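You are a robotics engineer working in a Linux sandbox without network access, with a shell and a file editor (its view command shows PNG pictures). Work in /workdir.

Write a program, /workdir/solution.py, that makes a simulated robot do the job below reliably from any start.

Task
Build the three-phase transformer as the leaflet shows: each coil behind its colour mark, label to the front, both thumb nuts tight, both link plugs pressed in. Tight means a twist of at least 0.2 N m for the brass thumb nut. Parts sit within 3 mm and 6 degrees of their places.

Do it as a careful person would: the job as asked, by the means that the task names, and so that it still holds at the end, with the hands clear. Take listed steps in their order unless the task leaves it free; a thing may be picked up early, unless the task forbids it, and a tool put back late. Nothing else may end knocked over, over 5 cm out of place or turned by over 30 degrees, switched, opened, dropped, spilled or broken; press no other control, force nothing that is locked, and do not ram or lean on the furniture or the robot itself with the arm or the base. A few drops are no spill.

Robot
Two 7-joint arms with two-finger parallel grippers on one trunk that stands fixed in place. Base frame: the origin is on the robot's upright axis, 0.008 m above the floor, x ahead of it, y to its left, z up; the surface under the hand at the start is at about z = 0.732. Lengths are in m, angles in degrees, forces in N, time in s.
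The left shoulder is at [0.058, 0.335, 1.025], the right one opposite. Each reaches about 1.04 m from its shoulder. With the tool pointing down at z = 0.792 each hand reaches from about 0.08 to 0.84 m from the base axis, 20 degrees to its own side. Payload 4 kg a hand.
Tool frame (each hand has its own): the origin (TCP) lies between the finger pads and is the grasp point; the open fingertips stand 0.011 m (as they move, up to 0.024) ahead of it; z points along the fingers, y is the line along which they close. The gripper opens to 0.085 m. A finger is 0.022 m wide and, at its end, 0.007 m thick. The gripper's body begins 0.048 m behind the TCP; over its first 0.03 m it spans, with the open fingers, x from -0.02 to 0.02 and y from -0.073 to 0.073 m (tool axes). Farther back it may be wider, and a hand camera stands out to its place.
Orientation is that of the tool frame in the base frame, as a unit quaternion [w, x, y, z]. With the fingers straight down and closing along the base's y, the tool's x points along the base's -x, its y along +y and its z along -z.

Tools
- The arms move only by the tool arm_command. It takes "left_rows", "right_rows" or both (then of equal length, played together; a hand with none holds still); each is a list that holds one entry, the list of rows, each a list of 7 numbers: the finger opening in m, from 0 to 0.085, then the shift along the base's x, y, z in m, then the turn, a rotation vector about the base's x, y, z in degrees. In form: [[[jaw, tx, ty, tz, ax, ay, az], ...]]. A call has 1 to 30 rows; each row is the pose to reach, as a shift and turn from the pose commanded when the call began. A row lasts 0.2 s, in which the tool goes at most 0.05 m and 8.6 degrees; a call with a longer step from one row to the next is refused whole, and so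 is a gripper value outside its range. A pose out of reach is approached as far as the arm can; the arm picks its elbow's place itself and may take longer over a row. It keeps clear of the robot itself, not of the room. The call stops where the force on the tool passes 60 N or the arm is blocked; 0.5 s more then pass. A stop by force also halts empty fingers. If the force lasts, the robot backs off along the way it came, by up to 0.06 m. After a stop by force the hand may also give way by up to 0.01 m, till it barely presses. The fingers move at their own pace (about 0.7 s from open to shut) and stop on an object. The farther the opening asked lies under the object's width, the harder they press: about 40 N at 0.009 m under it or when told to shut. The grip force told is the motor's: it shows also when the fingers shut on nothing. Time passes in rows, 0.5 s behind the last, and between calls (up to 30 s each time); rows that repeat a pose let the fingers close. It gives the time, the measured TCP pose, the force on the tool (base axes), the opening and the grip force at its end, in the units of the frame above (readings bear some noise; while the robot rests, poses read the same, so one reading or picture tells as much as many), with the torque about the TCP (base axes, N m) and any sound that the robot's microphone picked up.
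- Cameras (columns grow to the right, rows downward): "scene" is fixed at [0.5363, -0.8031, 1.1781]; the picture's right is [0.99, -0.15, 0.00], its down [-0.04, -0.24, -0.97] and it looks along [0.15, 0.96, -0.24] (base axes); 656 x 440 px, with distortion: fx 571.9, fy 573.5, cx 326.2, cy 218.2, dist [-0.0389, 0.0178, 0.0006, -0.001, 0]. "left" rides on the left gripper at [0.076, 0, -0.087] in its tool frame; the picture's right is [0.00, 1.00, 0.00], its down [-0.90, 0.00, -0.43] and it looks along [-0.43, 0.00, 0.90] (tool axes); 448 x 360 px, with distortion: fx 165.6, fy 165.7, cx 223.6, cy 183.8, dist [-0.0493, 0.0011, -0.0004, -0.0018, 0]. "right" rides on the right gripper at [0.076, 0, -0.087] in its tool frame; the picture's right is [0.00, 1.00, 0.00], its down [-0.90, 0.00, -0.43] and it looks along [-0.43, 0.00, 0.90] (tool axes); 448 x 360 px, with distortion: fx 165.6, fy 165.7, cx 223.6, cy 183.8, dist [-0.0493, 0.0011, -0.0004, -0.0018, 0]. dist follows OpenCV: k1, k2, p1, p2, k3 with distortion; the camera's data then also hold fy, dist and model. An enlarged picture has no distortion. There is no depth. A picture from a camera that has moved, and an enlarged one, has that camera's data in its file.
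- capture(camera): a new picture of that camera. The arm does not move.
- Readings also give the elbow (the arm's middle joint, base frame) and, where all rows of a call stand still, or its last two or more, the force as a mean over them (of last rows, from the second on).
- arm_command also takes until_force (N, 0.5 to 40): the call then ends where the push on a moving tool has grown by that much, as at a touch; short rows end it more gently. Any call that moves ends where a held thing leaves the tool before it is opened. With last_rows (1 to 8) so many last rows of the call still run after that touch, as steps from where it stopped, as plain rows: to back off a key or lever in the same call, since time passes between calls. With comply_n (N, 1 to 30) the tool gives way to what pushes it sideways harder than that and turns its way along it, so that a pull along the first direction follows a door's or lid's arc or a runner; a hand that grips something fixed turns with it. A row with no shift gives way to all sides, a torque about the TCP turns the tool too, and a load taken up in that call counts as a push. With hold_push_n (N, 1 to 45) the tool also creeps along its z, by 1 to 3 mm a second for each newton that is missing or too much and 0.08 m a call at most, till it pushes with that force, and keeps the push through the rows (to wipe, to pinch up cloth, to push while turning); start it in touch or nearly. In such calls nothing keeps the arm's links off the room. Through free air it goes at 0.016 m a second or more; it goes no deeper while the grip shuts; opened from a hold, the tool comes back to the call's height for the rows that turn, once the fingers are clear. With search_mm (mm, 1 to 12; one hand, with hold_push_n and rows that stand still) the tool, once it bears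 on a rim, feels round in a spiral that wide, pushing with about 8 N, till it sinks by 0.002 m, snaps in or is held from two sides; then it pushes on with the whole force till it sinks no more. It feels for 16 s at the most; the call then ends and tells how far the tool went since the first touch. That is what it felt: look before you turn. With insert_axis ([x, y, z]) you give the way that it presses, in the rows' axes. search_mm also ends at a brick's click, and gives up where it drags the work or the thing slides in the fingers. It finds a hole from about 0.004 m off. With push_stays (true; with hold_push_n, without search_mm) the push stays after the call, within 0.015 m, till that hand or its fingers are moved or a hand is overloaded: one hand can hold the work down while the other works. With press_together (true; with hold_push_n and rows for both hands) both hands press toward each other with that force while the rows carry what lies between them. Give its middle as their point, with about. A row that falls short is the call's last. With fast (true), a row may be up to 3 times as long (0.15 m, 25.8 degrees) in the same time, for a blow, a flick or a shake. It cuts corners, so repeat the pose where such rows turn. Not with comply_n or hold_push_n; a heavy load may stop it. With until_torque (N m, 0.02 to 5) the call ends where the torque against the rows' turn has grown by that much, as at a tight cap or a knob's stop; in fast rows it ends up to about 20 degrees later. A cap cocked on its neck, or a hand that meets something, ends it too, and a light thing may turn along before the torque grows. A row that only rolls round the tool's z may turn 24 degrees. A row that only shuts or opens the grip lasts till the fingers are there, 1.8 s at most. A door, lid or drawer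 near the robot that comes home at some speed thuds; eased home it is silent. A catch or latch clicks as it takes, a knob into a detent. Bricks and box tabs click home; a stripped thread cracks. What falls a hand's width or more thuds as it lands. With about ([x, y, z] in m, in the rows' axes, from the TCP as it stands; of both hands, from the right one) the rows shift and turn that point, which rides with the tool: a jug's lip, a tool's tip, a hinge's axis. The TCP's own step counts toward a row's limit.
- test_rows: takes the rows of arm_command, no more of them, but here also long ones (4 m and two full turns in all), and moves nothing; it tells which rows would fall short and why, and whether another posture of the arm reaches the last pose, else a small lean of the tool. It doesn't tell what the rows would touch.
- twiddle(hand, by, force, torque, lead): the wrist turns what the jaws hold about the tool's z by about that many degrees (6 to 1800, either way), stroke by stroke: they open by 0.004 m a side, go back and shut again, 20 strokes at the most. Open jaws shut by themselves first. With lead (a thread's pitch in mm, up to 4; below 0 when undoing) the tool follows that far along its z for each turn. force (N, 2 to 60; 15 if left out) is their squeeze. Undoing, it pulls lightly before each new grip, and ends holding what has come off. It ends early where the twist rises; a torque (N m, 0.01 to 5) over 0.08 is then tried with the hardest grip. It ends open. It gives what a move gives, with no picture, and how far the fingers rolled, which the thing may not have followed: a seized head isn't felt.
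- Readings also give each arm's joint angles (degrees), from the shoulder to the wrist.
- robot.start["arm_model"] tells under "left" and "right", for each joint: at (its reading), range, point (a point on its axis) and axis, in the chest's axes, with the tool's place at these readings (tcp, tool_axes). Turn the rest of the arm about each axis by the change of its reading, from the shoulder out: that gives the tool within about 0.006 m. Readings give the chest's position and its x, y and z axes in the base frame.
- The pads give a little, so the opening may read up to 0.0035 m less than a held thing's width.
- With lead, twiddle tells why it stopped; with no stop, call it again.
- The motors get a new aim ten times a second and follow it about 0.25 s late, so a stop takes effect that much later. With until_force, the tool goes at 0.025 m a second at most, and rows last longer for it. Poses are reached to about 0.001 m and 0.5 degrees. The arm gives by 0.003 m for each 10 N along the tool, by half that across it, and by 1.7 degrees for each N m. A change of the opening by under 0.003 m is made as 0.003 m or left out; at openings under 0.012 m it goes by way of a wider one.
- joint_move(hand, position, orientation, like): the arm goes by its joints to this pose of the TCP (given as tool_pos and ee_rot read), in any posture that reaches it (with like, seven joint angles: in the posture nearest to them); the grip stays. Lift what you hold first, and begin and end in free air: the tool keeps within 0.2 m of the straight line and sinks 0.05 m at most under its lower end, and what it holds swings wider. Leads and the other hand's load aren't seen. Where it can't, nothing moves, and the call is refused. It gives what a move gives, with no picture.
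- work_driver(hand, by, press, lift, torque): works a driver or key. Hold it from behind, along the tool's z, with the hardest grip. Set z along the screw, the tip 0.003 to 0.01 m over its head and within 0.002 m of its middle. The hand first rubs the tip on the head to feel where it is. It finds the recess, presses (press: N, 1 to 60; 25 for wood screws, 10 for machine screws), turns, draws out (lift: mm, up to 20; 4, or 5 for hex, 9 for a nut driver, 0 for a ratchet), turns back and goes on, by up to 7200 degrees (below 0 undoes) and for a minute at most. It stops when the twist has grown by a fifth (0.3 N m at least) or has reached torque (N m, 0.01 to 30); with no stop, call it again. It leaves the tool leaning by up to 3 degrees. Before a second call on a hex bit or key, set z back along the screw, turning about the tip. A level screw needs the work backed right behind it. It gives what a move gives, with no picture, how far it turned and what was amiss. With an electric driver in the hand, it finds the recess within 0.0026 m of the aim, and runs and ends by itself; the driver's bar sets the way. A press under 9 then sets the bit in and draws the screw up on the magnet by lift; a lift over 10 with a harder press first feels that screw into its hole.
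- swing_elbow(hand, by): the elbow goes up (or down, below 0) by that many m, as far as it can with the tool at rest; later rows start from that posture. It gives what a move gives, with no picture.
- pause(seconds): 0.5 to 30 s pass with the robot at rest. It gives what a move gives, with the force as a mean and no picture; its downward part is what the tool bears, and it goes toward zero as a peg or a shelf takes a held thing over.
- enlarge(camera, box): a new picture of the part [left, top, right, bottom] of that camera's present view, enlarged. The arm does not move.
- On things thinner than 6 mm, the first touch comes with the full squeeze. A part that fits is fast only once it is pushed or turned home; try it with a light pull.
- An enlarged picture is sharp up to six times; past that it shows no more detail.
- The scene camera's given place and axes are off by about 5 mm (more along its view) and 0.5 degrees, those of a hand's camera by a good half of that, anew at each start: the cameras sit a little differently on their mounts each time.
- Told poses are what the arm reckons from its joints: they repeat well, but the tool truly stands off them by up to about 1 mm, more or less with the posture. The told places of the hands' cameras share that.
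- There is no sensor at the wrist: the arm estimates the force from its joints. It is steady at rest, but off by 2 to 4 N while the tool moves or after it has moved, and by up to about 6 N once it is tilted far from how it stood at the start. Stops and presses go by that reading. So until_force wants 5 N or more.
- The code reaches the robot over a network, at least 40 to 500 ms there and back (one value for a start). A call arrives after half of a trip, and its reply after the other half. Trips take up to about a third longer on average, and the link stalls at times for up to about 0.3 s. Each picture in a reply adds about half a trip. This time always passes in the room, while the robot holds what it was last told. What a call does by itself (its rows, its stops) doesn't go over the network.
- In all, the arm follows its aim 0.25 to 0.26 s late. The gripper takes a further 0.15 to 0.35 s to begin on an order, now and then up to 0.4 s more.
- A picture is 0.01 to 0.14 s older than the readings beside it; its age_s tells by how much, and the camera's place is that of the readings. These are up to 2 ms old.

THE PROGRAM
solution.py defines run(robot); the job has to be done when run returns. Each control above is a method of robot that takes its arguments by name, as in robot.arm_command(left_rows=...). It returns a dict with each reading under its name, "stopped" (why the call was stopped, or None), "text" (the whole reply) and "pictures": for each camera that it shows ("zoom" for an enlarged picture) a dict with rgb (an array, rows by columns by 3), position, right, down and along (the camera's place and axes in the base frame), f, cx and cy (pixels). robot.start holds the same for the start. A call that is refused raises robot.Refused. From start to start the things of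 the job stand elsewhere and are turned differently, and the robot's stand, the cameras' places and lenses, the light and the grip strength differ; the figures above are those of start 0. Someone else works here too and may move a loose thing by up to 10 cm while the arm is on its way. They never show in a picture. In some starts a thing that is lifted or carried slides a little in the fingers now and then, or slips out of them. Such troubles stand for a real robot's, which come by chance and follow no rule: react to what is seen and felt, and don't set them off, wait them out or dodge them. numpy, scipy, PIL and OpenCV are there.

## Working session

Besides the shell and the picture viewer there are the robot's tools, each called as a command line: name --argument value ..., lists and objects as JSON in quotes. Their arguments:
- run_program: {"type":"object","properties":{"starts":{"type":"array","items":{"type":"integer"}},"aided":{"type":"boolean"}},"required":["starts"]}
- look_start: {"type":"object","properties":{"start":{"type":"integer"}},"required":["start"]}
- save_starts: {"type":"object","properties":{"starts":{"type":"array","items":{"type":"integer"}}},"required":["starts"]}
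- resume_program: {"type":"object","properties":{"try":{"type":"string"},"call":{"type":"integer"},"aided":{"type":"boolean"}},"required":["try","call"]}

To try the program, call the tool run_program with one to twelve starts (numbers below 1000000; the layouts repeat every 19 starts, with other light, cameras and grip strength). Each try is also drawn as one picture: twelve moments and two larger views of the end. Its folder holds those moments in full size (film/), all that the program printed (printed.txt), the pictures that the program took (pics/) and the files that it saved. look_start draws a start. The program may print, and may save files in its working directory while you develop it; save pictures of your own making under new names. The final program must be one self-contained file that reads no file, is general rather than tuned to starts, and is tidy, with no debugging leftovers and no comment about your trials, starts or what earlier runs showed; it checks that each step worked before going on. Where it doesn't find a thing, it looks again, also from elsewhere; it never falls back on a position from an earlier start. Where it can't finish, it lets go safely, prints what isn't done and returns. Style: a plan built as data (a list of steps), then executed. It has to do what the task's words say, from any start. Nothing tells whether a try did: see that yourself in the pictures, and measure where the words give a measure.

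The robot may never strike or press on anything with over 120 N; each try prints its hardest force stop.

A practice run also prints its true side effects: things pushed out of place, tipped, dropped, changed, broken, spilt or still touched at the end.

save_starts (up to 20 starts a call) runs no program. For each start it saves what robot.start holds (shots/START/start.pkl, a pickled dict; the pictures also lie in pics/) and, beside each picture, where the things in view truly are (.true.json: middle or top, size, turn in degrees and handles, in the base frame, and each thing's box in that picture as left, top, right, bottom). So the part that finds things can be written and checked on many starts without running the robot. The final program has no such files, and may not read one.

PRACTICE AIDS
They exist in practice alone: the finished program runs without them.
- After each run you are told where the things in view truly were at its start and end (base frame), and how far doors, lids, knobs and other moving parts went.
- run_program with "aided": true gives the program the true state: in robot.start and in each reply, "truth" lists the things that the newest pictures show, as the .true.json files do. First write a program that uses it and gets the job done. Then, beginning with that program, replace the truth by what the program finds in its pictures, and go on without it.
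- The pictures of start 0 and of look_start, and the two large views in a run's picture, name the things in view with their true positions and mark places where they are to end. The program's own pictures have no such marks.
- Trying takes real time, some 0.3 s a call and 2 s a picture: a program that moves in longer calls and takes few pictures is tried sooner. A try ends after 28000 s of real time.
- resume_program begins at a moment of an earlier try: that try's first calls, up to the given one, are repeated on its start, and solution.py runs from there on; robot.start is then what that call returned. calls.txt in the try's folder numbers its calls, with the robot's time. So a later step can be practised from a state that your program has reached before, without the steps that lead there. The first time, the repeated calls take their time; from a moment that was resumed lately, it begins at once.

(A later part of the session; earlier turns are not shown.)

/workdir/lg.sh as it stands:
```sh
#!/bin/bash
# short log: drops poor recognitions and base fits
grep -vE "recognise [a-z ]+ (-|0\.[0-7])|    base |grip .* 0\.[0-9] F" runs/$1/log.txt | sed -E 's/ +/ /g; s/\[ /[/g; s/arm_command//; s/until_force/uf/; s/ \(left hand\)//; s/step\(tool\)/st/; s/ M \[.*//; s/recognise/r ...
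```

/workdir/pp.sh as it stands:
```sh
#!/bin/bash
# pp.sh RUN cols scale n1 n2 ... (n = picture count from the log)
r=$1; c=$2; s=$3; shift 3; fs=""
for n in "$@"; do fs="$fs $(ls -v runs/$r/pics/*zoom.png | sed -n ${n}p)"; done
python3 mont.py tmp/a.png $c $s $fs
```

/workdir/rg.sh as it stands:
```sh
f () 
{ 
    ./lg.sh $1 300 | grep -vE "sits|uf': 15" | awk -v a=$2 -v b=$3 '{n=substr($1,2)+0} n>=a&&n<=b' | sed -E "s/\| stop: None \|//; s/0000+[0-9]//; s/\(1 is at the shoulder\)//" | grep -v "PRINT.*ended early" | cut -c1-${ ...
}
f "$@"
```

```bash
cd /workdir && ./rg.sh 041_start12 190 420 170 | grep -v "rec plug" | head -70
```

```text
[193 p52 t398] leg left last tips [-0. -0. 15.] w 0.031 | pick lean 0 roll 29 tipped 0 | put lean 0 roll -166 2.2s
[196 p53 t407] fol plug 1.89 col 0.91 st [-0.1 0.2 -0.5 0.1 -0.1 -0.3] err [-0.1 -0.1 0.5] dyaw 180 tilt 0/0
[199 p53 t415] grip 19.0 -> 30.7 43.0 F [1.3 0.2 -1.1]
[203 p53 t426]  {} | stop: row 8: the held thing left the tool | [582.3 269.4 848.8] F [0.8, 1.2, 0.4]
[218 p57 t455] fol plug 1.54 col 0.94 st [0.1 0.1 0.3 -0. -0. 0.1] err [1. 0.1 -0.3] dyaw -180 tilt 90/96
[218 p57 t455] inspect plug 1.81 err [0.9 0.2 0.1] dyaw -180 tilt 96/96
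[218 p57 t455] leg NONE 0.005
[218 p57 t455] leg NONE 0.0025
[218 p57 t455] shove [602.9 238.7 774.9] [599. 253.2 774.9] part [603.9 271.2 755.1] 0.5s
[238 p61 t504] fol plug 1.38 col 0.87 st [-1. -0.7 -0.1 0. -0. -0.6] err [-0.1 0.9 0.2] dyaw -179 tilt 90/90
[238 p61 t504] inspect plug 1.79 err [0.8 0.1 0. ] dyaw 180 tilt 90/90
[238 p61 t504] leg NONE 0.005
[238 p61 t504] leg NONE 0.0025
[238 p61 t504] shove [602.4 243.3 782.2] [592.1 281.9 782.2] part [602.8 278.1 755. ] 0.5s
[243 p61 t525]  {'uf': 8} | stop: row 21: TOUCH | [595.5 265.5 784.1] F [1.2, -1.0, 2.3]
[258 p65 t556] fol plug 1.39 col 0.85 st [-0.7 -0.7 0.8 0. -0. 1. ] err [0.2 0.9 -1.2] dyaw -1 tilt 90/90
[258 p65 t556] inspect plug 1.62 err [0.9 0.2 -0.3] dyaw 0 tilt 90/90
[258 p65 t556] leg NONE 0.005
[258 p65 t556] leg NONE 0.0025
[258 p65 t556] shove [602.5 243.3 781.9] [592.1 282. 781.9] part [602.9 278.2 754.7] 0.5s
[263 p65 t577]  {'uf': 8} | stop: row 21: TOUCH | [595.1 266.4 784.6] F [-2.1, 0.1, 2.3]
[278 p69 t607] fol plug 1.45 col 0.89 st [0.3 0.2 -0.4 -0. -0. -1.1] err [1. 0.2 0.1] dyaw -179 tilt 90/90
[278 p69 t607] inspect plug 1.75 err [0.8 0.4 -0.3] dyaw 180 tilt 90/90
[278 p69 t607] leg NONE 0.005
[278 p69 t607] leg NONE 0.0025
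[278 p69 t607] shove [602.4 243.5 781.9] [592.1 282.2 781.9] part [602.8 278.4 754.7] 0.6s
[283 p69 t629]  {'uf': 8} | stop: row 20: TOUCH | [595.5 265.6 784. ] F [-0.4, -0.2, 1.7]
[298 p73 t660] fol plug 1.44 col 0.90 st [0.1 -0. -0.3 -0. 0. -2.2] err [1. 0.5 0.2] dyaw 2 tilt 90/90
[298 p73 t660] inspect plug 1.74 err [0.8 0.5 -0.1] dyaw -0 tilt 90/90
[298 p73 t660] leg NONE 0.005
[298 p73 t660] leg NONE 0.0025
[298 p73 t660] shove [602.5 243.6 782.1] [592.1 282.2 782.1] part [602.8 278.5 754.9] 0.6s
[303 p73 t681]  {'uf': 8} | stop: row 21: TOUCH | [595.5 266.6 784.5] F [0.1, -0.2, 1.3]
[318 p77 t711] fol plug 1.42 col 0.90 st [0.1 0.1 -0.1 0. -0. -2.2] err [0.9 0.3 -0. ] dyaw 2 tilt 90/90
[318 p77 t711] inspect plug 1.76 err [0.8 0.4 -0.2] dyaw 0 tilt 90/90
[318 p77 t711] leg NONE 0.005
[318 p77 t711] leg NONE 0.0025
[318 p77 t711] shove [602.5 243.5 782. ] [592.1 282.1 782. ] part [602.8 278.4 754.8] 0.5s
[323 p77 t732]  {'uf': 8} | stop: row 21: TOUCH | [595.7 266.4 784.2] F [-0.5, -0.9, 1.2]
[325 p77 t735] PRINT Could not press the right plug in: the link plug doesn't come to sit in its place
[340 p81 t766] fol plug 1.42 col 0.89 st [0.1 -0. -0.2 -0. 0. -3. ] err [-0.1 0.1 0.5] dyaw -177 tilt 90/90
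[340 p81 t766] inspect plug 1.67 err [-0.2 0.1 0.2] dyaw 180 tilt 90/90
[340 p81 t766] leg NONE 0.005
[340 p81 t766] leg NONE 0.0025
[340 p81 t766] shove [602.5 244.1 782.4] [592.1 282.7 782.4] part [602.8 279.1 755.2] 0.6s
[345 p81 t789]  {'uf': 8} | stop: row 20: TOUCH | [595.7 266.6 784.5] F [-1.6, -1.0, 1.3]
[360 p85 t820] fol plug 1.41 col 0.90 st [0.1 -0.1 -0.3 0. -0. -2.4] err [0.1 -0. 0.6] dyaw 2 tilt 90/90
[360 p85 t820] inspect plug 1.73 err [-0. -0.1 0.3] dyaw -0 tilt 89/90
[360 p85 t820] leg NONE 0.005
[360 p85 t820] leg NONE 0.0025
[360 p85 t820] shove [602.6 243.9 782.5] [592.3 282.5 782.5] part [603. 278.9 755.3] 0.6s
[365 p85 t841]  {'uf': 8} | stop: row 21: TOUCH | [596. 267.1 784.7] F [-0.7, -0.8, 2.5]
[380 p89 t872] fol plug 1.44 col 0.89 st [0.1 -0.1 -0.4 -0. -0. -2.5] err [-0.1 -0. 0.8] dyaw 2 tilt 90/90
[380 p89 t872] inspect plug 1.66 err [-0.2 -0.1 0.4] dyaw -0 tilt 90/90
[380 p89 t872] leg NONE 0.005
[380 p89 t872] leg NONE 0.0025
[380 p89 t872] shove [602.5 243.8 782.6] [592.1 282.5 782.6] part [602.8 278.9 755.4] 0.5s
[386 p89 t895]  {'uf': 8} | stop: row 4: TOUCH | [594.5 269.4 786. ] F [-0.4, 0.6, 3.3]
[401 p93 t925] fol plug 1.43 col 0.90 st [0. -0.2 -0.3 -0. 0. -2.9] err [0.1 -0. 0.5] dyaw -177 tilt 90/90
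[401 p93 t925] inspect plug 1.76 err [0.1 -0.2 0.2] dyaw -180 tilt 90/90
[401 p93 t925] leg NONE 0.005
[401 p93 t925] leg NONE 0.0025
[401 p93 t925] shove [602.8 243.7 782.3] [592.4 282.4 782.3] part [603.1 278.8 755.2] 0.5s
[406 p93 t946]  {'uf': 8} | stop: row 20: TOUCH | [596.7 265.5 783.8] F [0.4, -1.1, 1.2]
```

```bash
cd /workdir && ./pp.sh 041_start12 3 1 56 57 58 59 190 191 && cat src/60_bench.py
```

```text
# ---------------------------------------------------------------------------
# The bench as an obstacle, and the choice of grasps
# ---------------------------------------------------------------------------

SMALL, TALL = 0.055, 0.27
STANDOFF, SHOVE = 0.06, 0.04


@dataclasses.dataclass(eq=False)
class Part:
    kind: Kind
    frame: np.ndarray
    fitted: bool = False

    @property
    def solids(self):
        return placed(self.frame, self.kind.shape.solids)

    @property
    def middle(self):
        return apply(self.frame, self.kind.shape.middle)


class Relief:
    """Heights over the bench as an image, to tell how deep points dip into things."""

    def __init__(self, origin, cell, heights):
        self.to_image, self.cell, self.heights, self.grown = inv(origin), cell, heights, {}

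    def support(self, points, radius):
        """The height at these points of what is broad enough for a disc of this radius."""
        broad = cv2.morphologyEx(self.heights, cv2.MORPH_OPEN, round_kernel(radius / self.cell))
        return sample(broad, apply(self.to_image, points)[..., :2] / self.cell)

    def dip(self, frames, points, spread):
        """For each pose of the points: how far the lowest is under the relief, widened by the spread."""
        if spread not in self.grown:
            self.grown[spread] = cv2.dilate(self.heights, round_kernel(spread / self.cell))
        if not len(frames):
            return np.zeros(0)
        frames = np.float32(self.to_image @ frames)
        local = np.float32(points) @ frames[:, :3, :3].transpose(0, 2, 1) + frames[:, None, :3, 3]
        heights = cv2.remap(self.grown[spread], local[..., :2] / np.float32(self.cell), None, cv2.INTER_NEAREST)
        return (heights - local[..., 2]).max(1)


class Bench:
    """The base, the parts recognised so far, and how high everything else may be."""

    def __init__(self, base, views):
        self.base, self.level, self.parts = base, base[2, 3], []
        flat = pose(base[:3, 3]) @ turn("z", heading(base[:3, 0]))
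        self.chart = Chart(flat, (-0.64, 0.5), (-0.4, 0.44))
        self.origin = pose(self.chart.points[0, 0], flat[:3, :3])
        self.clutter = np.full(self.chart.points.shape[:2], SMALL, np.float32)
        self.note(views, 1)
        self.first_clutter = self.clutter.copy()
        self.lookalikes = []    # what was taken for a part and turned out to be none

    def solids_of_parts(self, but=None):
        return [solid for part in self.parts if part is not but for solid in part.solids]

    def solids(self, but=None):
        return placed(self.base, BASE.solids + STUDS) + self.solids_of_parts(but)

    def parts_of(self, kind):
        return [part for part in self.parts if part.kind is kind]

    def bare(self, view):
        """Where a view shows the mat, a yellow line on it or a known thing."""
        mat, yellow = (view.looks_like(colour) > -0.4 for colour in ("mat", "yellow"))
        kernel = round_kernel(10.5 * MM * view.focus / (view.camera[2, 3] - self.level))
        thin = cv2.morphologyEx(np.uint8(~mat), cv2.MORPH_OPEN, kernel) == 0
        bare = (mat | yellow & thin) & view.unblocked | view.cover(self.solids(), 3 * MM)
        return cv2.morphologyEx(np.uint8(bare), cv2.MORPH_CLOSE, np.ones((3, 3)))

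    def note(self, views, least):
        """Where enough views show the bench, lowers the clutter to the level that is seen against the mat."""
        masks = [self.bare(view) for view in views]
        shown = sum(sample(np.float32(view.unblocked), view.project(self.chart.points)) > 0.99 for view in views)
        chosen = shown >= least
        self.clutter[chosen] = SMALL
        for height in np.arange(0, SMALL, 5 * MM):
            points = self.chart.points[chosen] + height * UP
            free = np.zeros_like(chosen)
            for view, mask in zip(views, masks):
                pixels = view.project(points)
                columns, rows = np.clip(np.round(pixels), 0, view.size - 1).astype(int).T
                free[chosen] |= view.shows(pixels) & (mask[rows, columns] > 0)
            self.clutter[free] = height
            chosen &= ~free

    def reliefs(self, but=None):
        """Two reliefs: of the known things, and of the clutter, where wide things count as tall."""
        known = np.zeros(2 * np.array(self.clutter.shape), np.float32)
        hulls = [apply(inv(self.origin), corners([solid])) for solid in self.solids(but)]
        for hull in sorted(hulls, key=lambda hull: hull[:, 2].max()):
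            cv2.fillConvexPoly(known, cv2.convexHull(np.round(hull[:, :2] / MM).astype(np.int32)), hull[:, 2].max())
        inside = cv2.distanceTransform(np.uint8(self.clutter > SMALL - MM), cv2.DIST_L2, 3) * Chart.CELL
        clutter = np.minimum(cv2.medianBlur(self.clutter, 3) + 2 * inside, TALL)
        return Relief(self.origin, MM, known), Relief(self.origin, Chart.CELL, clutter)

    def disown(self, part):
        self.parts.remove(part)
        self.lookalikes.append(part)

    def chart_round(self, point, reach):
        """A chart that lies on the mat and on the known things round a point, but not far below it."""
        chart = Chart(shift(*point[:2], self.level), (-reach, reach), (-reach, reach))
        chart.points[..., 2] = np.maximum(self.level + self.reliefs()[0].support(chart.points, 0.01), point[2] - 0.03)
        return chart

    def likely_places(self, views, kind, chart, known, searched):
        """Where far views hint at a part of this kind on a chart; first come lone, new things near the base."""
        crowded = cv2.blur(np.float32(self.clutter > 0), (70, 70))
        unlikely = Relief(self.origin, Chart.CELL, crowded + cv2.blur(np.float32(self.first_clutter > 0), (5, 5)) / 2)

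        def doubt(candidate):
            merit, spot = candidate
            visits = sum(norm((spot[:3, 3] - point)[:2]) < 0.025 for point in searched)
            return unlikely.support(spot[None, :3, 3], 0)[0] + apart(spot, self.base)[0] + visits - merit

        spots = sorted(candidates(views, chart, kind, known, 30), key=doubt)
        return [apply(spot, kind.shape.middle * UP) for _, spot in spots]

    def discern(self, views, chart, kind):
        """A part of this kind that the views show on the chart and that isn't known yet, or None."""
        known, twins, spots = self.solids(), self.parts_of(kind), []
        twins += [other for other in self.lookalikes if other.kind is kind]
        views = [view.without([solid for twin in twins for solid in twin.solids]) for view in views]
        for _, spot in candidates(views, chart, kind, known, 2) + candidates(views, chart, kind, [], 2 * kind.count):
            if all(apart(spot, other)[0] > 4 * MM for other in spots):
                spots.append(spot)
        fits = [recognise(views, kind, spot, self.level, known) for spot in spots]
        fits = [(Part(kind, frame), match) for frame, match in fits if match > kind.least_match]
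        fits = [fit for fit in fits if all(norm(fit[0].middle - twin.middle) > 0.01 for twin in twins)]
        return best_fit(fits)[0] if fits else None

    def free_spot(self, part, hand):
        """The roomiest place on the mat that the hand reaches with ease."""
        known, clutter = self.reliefs(part)
        empty = (known.heights[::2, ::2] == 0) & (clutter.heights == 0)
        room = cv2.distanceTransform(np.uint8(empty), cv2.DIST_L2, 3) * Chart.CELL
        points = self.chart.points[..., :2]
        stretch = np.maximum(abs(norm(points - hand.shoulder[:2], axis=-1) - 0.42) - 0.04, 0)
        merit = np.minimum(room, 0.13) - 0.3 * stretch - 0.05 * norm(points - self.base[:2, 3], axis=-1)
        return pose(self.chart.points[np.unravel_index(merit.argmax(), merit.shape)], self.origin[:3, :3])


@functools.lru_cache
def hand_skin(width, gap=FINGER_GAP):
    """Points on a hand that opens round this width, each set with the least and the ample room for it."""
    shut, wide = gripper(width), gripper(min(width + 2 * gap, OPEN))
    return [(skin(shut[:2] + wide[:PAD_BOXES], 5 * MM), 0.2 * gap, 4 * MM),
            (skin(wide[PAD_BOXES:], 16 * MM), 1.2 * gap, 15 * MM)]


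def has_room(hand, tool, width, known):
    """Whether the hand can be at this pose and open there."""
    return hand.reaches(tool, 0) and all(known.dip(tool[None], points, 0) < 0 for points, _, _ in hand_skin(width))


def squared(hold, intended):
    """A grasp as it is once the pads have turned and pushed the part's faces to themselves."""
    across = intended[:3, 1]
    return nudged(hold, np.r_[across * (across @ (intended - hold)[:3, 3]), swing(hold[:3, 1], across)])


def drawn_back(tools, distance):
    """A tool pose, or each of many, moved up as steeply as the pads can slide along the faces between them."""
    across = tools[..., :3, 1]
    way, result = UP - across * across[..., 2:], tools.copy()
    result[..., :3, 3] += distance * way / np.maximum(norm(way, axis=-1, keepdims=True), 1e-9)
    return result


def efforts(hand, kind, frame, rise, reliefs, gap):
    """How awkward each grasp is with the part at this pose and that much above it; inf where it can't be."""
    holds, widths, flaws = kind.grasps
    known, clutter = reliefs
    tools = frame @ holds
    raised = drawn_back(tools, rise)
    lean = np.degrees(np.arccos(np.clip(-tools[:, 2, 2], -1, 1)))
    outward = tools[:, :2, 0] @ turn("z", hand.bearing(frame[:3, 3]))[:2, 0]
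    costs = flaws / 2 + lean / 40 + (lean / 45) ** 2 + 0.1 * (1 - outward) ** 2
    costs[(lean > 61) | ~hand.reaches(tools) | ~hand.reaches(raised)] = np.inf
    for width in np.unique(widths):
        for points, least, ample in hand_skin(width, gap):
            chosen = np.flatnonzero(np.isfinite(costs) & (widths == width))
            blocked = np.maximum(*(known.dip(each[chosen], points, least) for each in (tools, raised))) > -1.5 * least
            costs[chosen[blocked]], chosen = np.inf, chosen[~blocked]
            costs[chosen] += known.dip(tools[chosen], points, ample) > 0
            costs[chosen] += clutter.dip(tools[chosen], points, ample) > 0
            costs[chosen] += np.maximum(clutter.dip(tools[chosen], points, least), 0) / (1.5 * MM)
    return costs


def misgivings(tools, mishaps):
    """A surcharge for tool poses that are like those of failed picks, or close along the same line."""
    total = 0
    for tool in mishaps:
        total += 1.5 * (norm((tools - tool)[:, :3] * (1, 1, 1, 20), axis=(1, 2)) < 0.5)
        total += 2 * ((norm(tools[:, :3, 3] - tool[:3, 3], axis=1) < 0.04) & (abs(tools[:, :3, 1] @ tool[:3, 1]) > 0.9))
    return total


class Station:
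    """A place for a part, given as poses with surcharges: each grasp's least effort there, for each hand."""

    def __init__(self, hands, kind, choices, rise, reliefs, gap=FINGER_GAP):
        self.frames = [frame for frame, _ in choices]
        table = np.array([[efforts(hand, kind, frame, rise, reliefs, gap) + extra for hand in hands]
                          for frame, extra in choices])
        self.choice, self.costs = table.argmin(0), table.min(0)
        self.costs[1:] += 4


@dataclasses.dataclass
class Leg:
    """One pick and put: the hand and its grasp, and the part's pose at both ends."""

    hand: Hand
    hold: np.ndarray
    width: float
    start: np.ndarray
    end: np.ndarray
    gap: float = FINGER_GAP
    last: bool = False


def plan_leg(hands, bench, part, step, mishaps, gap):
    """The first leg of the easiest way to the step's seat, with the part set down between legs, or None."""
    kind, reliefs, regrasp = part.kind, bench.reliefs(part), 2.0
    holds, widths, _ = kind.grasps
    hinge = pose(part.middle) @ turn("z", heading(part.middle))
    lies = [(part.frame @ way, misgivings(part.frame @ way @ holds, mishaps)) for way in kind.alike]
    tipped = [(hinge @ turn("y", -angle) @ inv(hinge) @ frame, 0.6 * angle + extra)
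              for angle in (0, 4, 8, 12, 16) for frame, extra in lies]
    start = Station(hands, kind, tipped, STANDOFF, reliefs, gap)
    blind = [2 * np.maximum((way @ holds)[:, 1, 0] + 0.5, 0) for way in kind.alike]
    seats = [(bench.base @ step.seat @ way, extra) for way, extra in zip(kind.alike, blind)]
    goal = Station(hands, kind, seats, step.entry, reliefs)

    def between(first, second):
        return (first.costs + second.costs).min()

    target = goal
    if between(start, goal) > start.costs.min() + goal.costs.min() + regrasp:
        spot = shift(z=2.5 * MM) @ bench.free_spot(part, hands[0])
        stops = [Station(hands, kind, [(resting(kind.shape, spot, turn("z", yaw) @ way), index / 4)], STANDOFF, reliefs)
                 for index, way in enumerate(kind.rests) for yaw in range(0, 360, 30)]
        links = np.array([[between(first, second) for second in stops] for first in stops]) + regrasp
        remaining = np.array([between(stop, goal) for stop in stops]) + regrasp
        for _ in range(3):
            remaining = np.minimum(remaining, (links + remaining).min(1))
        totals = remaining + [between(start, stop) for stop in stops]
        if totals.min() < between(start, goal):
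            target = stops[totals.argmin()]
    if not np.isfinite(between(start, target)):
        return None
    best = np.unravel_index((start.costs + target.costs).argmin(), start.costs.shape)
    return Leg(hands[best[0]], holds[best[1]], widths[best[1]],
               start.frames[start.choice[best]], target.frames[target.choice[best]], gap, target is goal)


def plan_pass(hands, bench, part, way, mishaps, gap):
    """A leg that lays a long part down this way: it is taken off its middle, with room for the other hand."""
    holds, widths, _ = part.kind.grasps
    costs = np.array([efforts(hand, part.kind, part.frame, STANDOFF, bench.reliefs(part), gap) + 4 * index
                      for index, hand in enumerate(hands)]) + misgivings(part.frame @ holds, mishaps)
    tips, palms = ((holds @ shift(z=ahead))[:, 0, 3] / MM for ahead in (0.02, -0.05))
    costs[:, np.minimum(abs(tips), np.sign(tips) * palms) < HANDS_APART / 2 - 1] = np.inf
    if not np.isfinite(costs.min()):
        return None
    giver, grasp = np.unravel_index(costs.argmin(), costs.shape)
    round_about = HALF_TURN if part.frame[:3, 0] @ bench.base[:3, 0] < 0 else UPRIGHT
    end = resting(part.kind.shape, bench.free_spot(part, hands[1 - giver]), round_about @ way)
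    return Leg(hands[giver], holds[grasp], widths[grasp], part.frame, end, gap)


def shove_starts(bench, part, yaw):
    """Poses from which shut fingers can move a part toward this heading: behind it, or bearing on its top."""
    body, way = corners(part.solids), turn("z", yaw)[:3, 0]
    low, top, pads = body[:, 2].min(), body[:, 2].max(), hand_skin(0, 0)[0][0]
    for roll, lean in itertools.product((0, 90), (0, -0.4, 0.4, -0.75, 0.75)):
        tool = tool_pose((*part.middle[:2], 0), yaw + roll, lean * bench.base[:3, 0]) @ shift(z=-fingertip(0))
        tips = apply(tool, pads)
        for height in np.linspace(low + 3 * MM, top - 4 * MM, 4):
            behind = (body @ way).min() - (tips[tips[:, 2] + height < top] @ way).max() - 2 * MM
            yield pose(behind * way + height * UP) @ tool, height - low + 0.01 * abs(lean)
        if not lean:
            yield shift(z=top - 2.5 * MM) @ tool, 2 * (top - low)


def plan_shove(hand, bench, part, mishaps):
    """The tool's first and last pose for sliding a part to where there is more room."""
    known, clutter = bench.reliefs(part)
    (pads, _, _), (links, _, _) = hand_skin(0, 0)
    body, shoves = skin(part.solids, 4 * MM), []

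    def dip(relief, tools):
        return max(relief.dip(tools, points, room).max() + room for points, room in ((pads, MM), (links, 4 * MM)))

    for yaw in range(0, 360, 15):
        slides = np.array([pose(length * turn("z", yaw)[:3, 0]) for length in np.linspace(0, SHOVE, 9)])
        scrapes = known.dip(slides, body, 0)
        free = (np.maximum.accumulate(scrapes) < max(scrapes[0], 0) + 2 * MM).sum()
        slides = slides[:max(free, 4)]
        cramped = sum(relief.dip(slides[-1:], body, room)[0] for relief in (known, clutter) for room in (0.012, 0.024))
        remote = abs(norm((apply(slides[-1], part.middle) - hand.shoulder)[:2]) - 0.5)
        for first, flaw in shove_starts(bench, part, yaw):
            tools = slides @ hand.within_reach(first, apply(first, fingertip(0) * UP))
            if hand.reaches(tools, 0).all() and dip(known, tools) < 0:
                tried = sum(apart(tools[0], tool)[0] < 0.01 for tool in mishaps)
                risk = flaw + 5 * max(dip(clutter, tools), 0) + 0.05 * tried
                shoves.append((cramped + 0.1 * remote + risk + 0.3 / free, tools[0], tools[-1]))
    if not shoves:
        raise Setback(f"there is no way to take the {part.kind.name}")
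    return min(shoves, key=lambda shove: shove[0])[1:]
```

View /workdir/tmp/a.png

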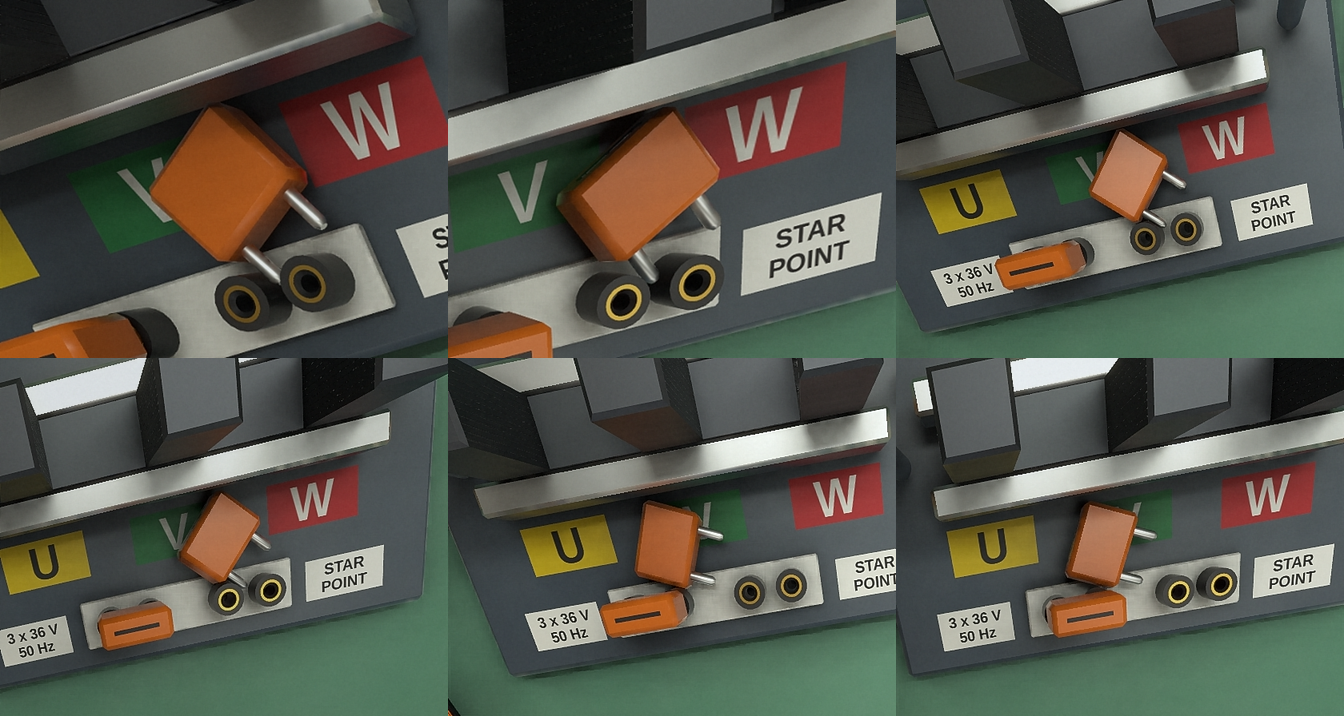

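```bash
cd /workdir && cat src/20_shapes.py | sed -n '95,193p'; cat src/45_parts.py | sed -n '1,110p'
```

```text
    solids = [box((-115, 115), (-72, 72), (0, 14)), box((-84, 84), (-3, 43), (14, RAIL_TOP))]
    solids += [box((x - 12, x + 12), (8, 32), (14, LIMB_TOP - 1.5)) for x in LIMB_X.values()]
    solids += [box((x - 6.5, x + 6.5), (-56.5, -43.5), (14, SOCKET_TOP)) for x in sockets]
    edges = [rectangle(side * 76, -52, 14, 18.05, 9.1) for side in SIDES]
    edges += [circle(x, SOCKET_Y, SOCKET_TOP, radius) for x in sockets for radius in (3.45, 4.65)]
    for x in LIMB_X.values():
        edges += [rectangle(x, -18, 14, 20, 10), rectangle(x, CORE_Y, LIMB_TOP, 10.5, 10.5),
                  uprights(x, CORE_Y, (45, 91), 12, 12, 4)]
    rods = []
    for x in studs:
        edges += [circle(x, CORE_Y, STUD_TOP, 2, 16)]
        rods += [(x, CORE_Y, (40, 110), 4.95), (x, CORE_Y, (115, 133.5), 2.97)]
    return Shape(solids, edges, paint, 5, rods, painted=[box((-105, 105), (-68, -5), (13.9, 14))])


def holder_shape():
    def paint(x, y, z):
        return "holder" if z > 1 else "mat"

    tubes = [(i * HOLDER_X, j * PIN_X) for i in SIDES for j in SIDES]
    solids = [box((-41, 41), (-23, 23), (0, 8))]
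    solids += [box((x - 7, x + 7), (y - 7, y + 7), (8, HOLDER_TOP)) for x, y in tubes]
    edges = [rectangle(0, 0, z, 42, 24) for z in (1.2, 6.8)]
    edges += [circle(x, y, HOLDER_TOP, radius, 12) for x, y in tubes for radius in (2.3, 4.65)]
    return Shape(solids, edges, paint, 4, painted=[solids[0], box((-54, 54), (-36, 36), (-0.1, 0))])


def coil_shape(colour):
    def paint(x, y, z):
        if z > 52 and abs(x) < 20 and abs(y + 19.5) < 4.5:
            return colour
        if abs(z - 26.2) > 23.2:
            return "iron"
        if abs(z - 26.2) > 15:
            return "orange"
        if y < -24 and abs(x) < 17 and abs(z - 26.2) < 10:
            return "white"
        return "glossy green" if colour == "green" else colour

    solids = [box((-25, 25), (-25, 25), (3, 49.4))]
    solids += [box((-26, 26), (-26, 26), heights) for heights in ((0, 3), (49.4, 52.4))]
    edges = [rectangle(0, 0, z, 26, 26) for z in (0, 3, 49.4, 52.4)]
    edges += [rectangle(0, 0, 52.4, 12.6, 12.6, 1.5), rectangle(0, -19.5, 52.4, 20, 4.5, 1.5),
              rectangle(0, 0, 0, 14, 14), uprights(0, 0, (10, 42), 25, 25)]
    return Shape(solids, edges, paint, 3.3)


def yoke_shape():
    edges = [rectangle(0, 0, z, 74, 12) for z in (0, 24)] + [uprights(0, 0, (0, 24), 74, 12)]
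    return Shape([box((-74, 74), (-12, 12), (0, 24))], edges, lambda x, y, z: "iron", 5)


def bar_shape():
    solids = [box((-110, 110), (-16.5, 16.5), (LIP, BAR_HEIGHT))]
    solids += [box((-74, 74), (side * 13, side * 16.5), (0, LIP)) for side in SIDES]
    edges = [rectangle(0, 0, z, 109.9, 16.4) for z in (LIP + 0.1, BAR_HEIGHT - 0.1)]
    for side in SIDES:
        edges += [circle(side * STUD_X, 0, z, 4.3, 32) for z in (LIP, BAR_HEIGHT)]
        edges += [line((-74, side * 16.5, 0), (74, side * 16.5, 0))]
    return Shape(solids, edges, lambda x, y, z: "blue", 6)


def nut_shape():
    def paint(x, y, z):
        return "hole" if np.hypot(x, y) < 3 else "brass"

    def knurl(z, radius):
        points = [apply(turn("z", 7.5 * k), (radius * (1, 0.95)[k % 2], 0, z)) for k in range(48)]
        return np.vstack([line(points[k - 1], points[k]) for k in range(48)])

    low, top, bevel = 5, 16, 0.8
    edges = [circle(0, 0, z, 3.25, 32) for z in (0, top)] + [circle(0, 0, 0, 7.5, 40)]
    edges += [knurl(top, 13 - bevel), knurl(top - bevel, 13), knurl(low + bevel, 13), knurl(low, 13 - bevel)]
    solids = disc(12.4, (low + bevel, top - bevel)) + disc(11.7, (low, top)) + disc(7.4, (0, low))
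    return Shape(solids, edges, paint, 2.2, painted=disc(12.4, (low, top)) + solids[-6:], phases=(0, -5, 5))


def plug_shape():
    def paint(x, y, z):
        if z > PLUG_HEIGHT - 0.1 and abs(x) < 9.5 and abs(y) < 0.9:
            return "pin"
        return "orange" if z > PIN_LENGTH - 0.1 else "pin"

    middle, half, bevel = np.array([0, 0, 23]), np.array([15.5, 6.5, 12]), 2
    pins = [side * PIN_X for side in SIDES]
    solids = [(pose(middle * MM), (half - bevel * (1 - axis)) * MM) for axis in np.eye(3)]
    solids += [box((x - 1.5, x + 1.5), (-1.5, 1.5), (0, PIN_LENGTH)) for x in pins]
    edges = [rectangle(0, 0, PLUG_HEIGHT + 0.2, 9.55, 0.9, 0.8)]
    for face, across, along in itertools.permutations(np.eye(3)):
        for i, j in itertools.product(SIDES, SIDES):
            ends = [middle + i * face * half + (j * across + k * along) * (half - bevel) for k in SIDES]
            edges.append(line(*ends, spacing=1.5))
    return Shape(solids, edges, paint, 2, [(x, 0, (2, 10.5), 2) for x in pins])


BASE, HOLDER, YOKE, BAR = base_shape(), holder_shape(), yoke_shape(), bar_shape()
NUT, PLUG = nut_shape(), plug_shape()
STUDS = [box((x - r, x + r), (CORE_Y - r, CORE_Y + r), (14, top))
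         for x in (-STUD_X, STUD_X) for r, top in ((5, 112), (3, STUD_TOP))]
# ---------------------------------------------------------------------------
# The loose parts: how they can lie, how they can be held and how they are found
# ---------------------------------------------------------------------------

UPRIGHT, HALF_TURN, UPSIDE_DOWN = np.eye(4), turn("z", 180), turn("x", 180)
ON_FACE = [turn("x", 90), turn("x", -90)]
ON_END = [turn("y", 90), turn("y", -90)]
FINGER_GAP = 5 * MM     # between an open pad and the part
NARROW_GAP = 2.5 * MM   # the same where there is no room for more
HANDS_APART = 46        # mm, when both hold one long part


@dataclasses.dataclass
class Faces:
    """Two opposite faces that the pads can hold, in mm and degrees."""

    heading: float      # of the line from one face to the other
    width: float        # between them
    breadth: float
    heights: tuple
    aside: float = 5    # how far off their middle the pads may hold
    slope: float = 0    # of the line from one face to the other


@dataclasses.dataclass(eq=False)
class Kind:
    """What all parts of one kind share."""

    name: str
    shape: Shape
    colours: tuple      # what gives it away from afar
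    footprint: tuple    # length and width from above, in m
    least_match: float  # the match of colours and edges that counts as seeing it
    rests: list         # the ways it can lie on the mat
    alike: list         # turns that leave it the same
    similar: list       # moves that leave its outline nearly the same
    faces: list
    count: int = 1
    perches: list = dataclasses.field(default_factory=list)     # ways it may be found but isn't set down

    def grasps(self):
        """All ways to hold it: the tool's poses in the part's frame, the widths and the flaws."""
        found = [grasp for faces in self.faces for grasp in grasps_on(self.shape, faces)]
        return [np.array(column) for column in zip(*found)]


def grasps_on(shape, faces):
    """Grasps on a pair of faces; a small or off-centre patch under the pads is a flaw."""
    width, (low, high) = faces.width * MM, faces.heights
    centre = shift(z=(low + high) / 2 * MM) @ turn("z", faces.heading - 90) @ turn("x", faces.slope)
    x, z = np.meshgrid(np.arange(-10.5, 11), -np.arange(0.5, 36))
    pad = np.c_[x.ravel(), 0 * x.ravel(), z.ravel()] * MM
    surface, hand = skin(shape.solids[:3], 8 * MM), gripper(width)
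    links, body = hand[PAD_BOXES:FINGER_BOXES - 2], hand[FINGER_BOXES - 2:]
    spacing, asides = max(min(high - low, faces.breadth) / 7, 2), (0, -faces.aside, faces.aside)
    for pitch, bite, aside in itertools.product(np.arange(-180, 180, 7.5), range(-2, 6), asides):
        tips = turn("y", pitch) @ POINTING_DOWN @ shift(aside * MM, 0, bite * spacing * MM)
        points = apply(tips, pad) / MM
        patch = points[(np.abs(points[:, 0]) < faces.breadth / 2) & (np.abs(points[:, 2]) < (high - low) / 2)]
        if len(patch) < 55:
            continue
        flaw = 150 / len(patch) + norm(patch.mean(0)) / (1.5 * spacing + 3) + abs(aside) / 15
        for side in (UPRIGHT, HALF_TURN):
            hold = centre @ tips @ shift(z=-fingertip(width)) @ side
            held = apply(inv(hold), surface)
            if clearance(held, body).min() > 8 * MM and clearance(held, links).min() > 0:
                yield hold, width, flaw


def flipped(height):
    return shift(z=2 * height * MM) @ UPSIDE_DOWN


def coil_kind(colour):
    turns = [turn("z", angle) @ way for angle in range(0, 360, 90) for way in (UPRIGHT, flipped(26.2))]
    return Kind(f"{colour} coil", coil_shape(colour), (colour, "iron", "orange"), (0.052, 0.052), 1.0,
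                [UPRIGHT, UPSIDE_DOWN] + ON_FACE + ON_END, [UPRIGHT], turns[1:],
                [Faces(way, 52, 48, (0, 52)) for way in (0, 90)])


COILS = {colour: coil_kind(colour) for colour in LIMB_X}
IRON_YOKE = Kind("iron yoke", YOKE, ("iron",), (0.148, 0.024), 1.3, [UPRIGHT],
                 [UPRIGHT, HALF_TURN], [], [Faces(90, 24, 148, (1, 23), aside=HANDS_APART / 2)])
CLAMP_BAR = Kind("clamp bar", BAR, ("blue",), (0.21, 0.028), 1.0, [UPRIGHT, UPSIDE_DOWN] + ON_FACE,
                 [UPRIGHT, HALF_TURN], [flipped(7.5)],
                 [Faces(90, 33, 148, (0, 15), aside=HANDS_APART / 2),
                  Faces(90, 15, 148, (-9, 24), aside=HANDS_APART / 2, slope=90)])
THUMB_NUT = Kind("thumb nut", NUT, ("brass",), (0.024, 0.024), 1.12, [UPRIGHT, UPSIDE_DOWN] + ON_FACE,
                 [turn("z", way) for way in range(0, 180, 15)], [flipped(10.5)],
                 [Faces(0, 26, 12, (5, 16), aside=7)], count=2, perches=[turn("x", 45)])
LINK_PLUG = Kind("link plug", PLUG, ("orange",), (0.018, 0.018), 1.42, ON_FACE + ON_END + [UPSIDE_DOWN],
                 [UPRIGHT, HALF_TURN], [flipped(23)],
                 [Faces(0, 31, 11, (12, 34)), Faces(90, 13, 28, (12, 34))], count=2, perches=[UPRIGHT])
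PLUG_HOLDER = Kind("plug holder", HOLDER, ("holder",), (0.084, 0.046), 1.0, [UPRIGHT], [UPRIGHT], [], [])


def resting(shape, spot, way):
    """The shape's pose when it lies this way with its middle over the spot."""
    frame = way @ shift(*-shape.middle)
    return spot @ shift(z=-apply(frame, shape.corners)[:, 2].min()) @ frame


def levelled(shape, frame, level):
    """The pose with its most upright axis made quite upright, and on the mat if it nearly is."""
    axis = max((side * frame[:3, k] for k in range(3) for side in SIDES), key=lambda axis: axis[2])
    frame = nudged(frame @ shift(*shape.middle), np.r_[0, 0, 0, swing(axis, UP)]) @ shift(*-shape.middle)
    gap = apply(frame, shape.corners)[:, 2].min() - level
    return shift(z=-gap) @ frame if gap < 4.5 * MM else frame
```

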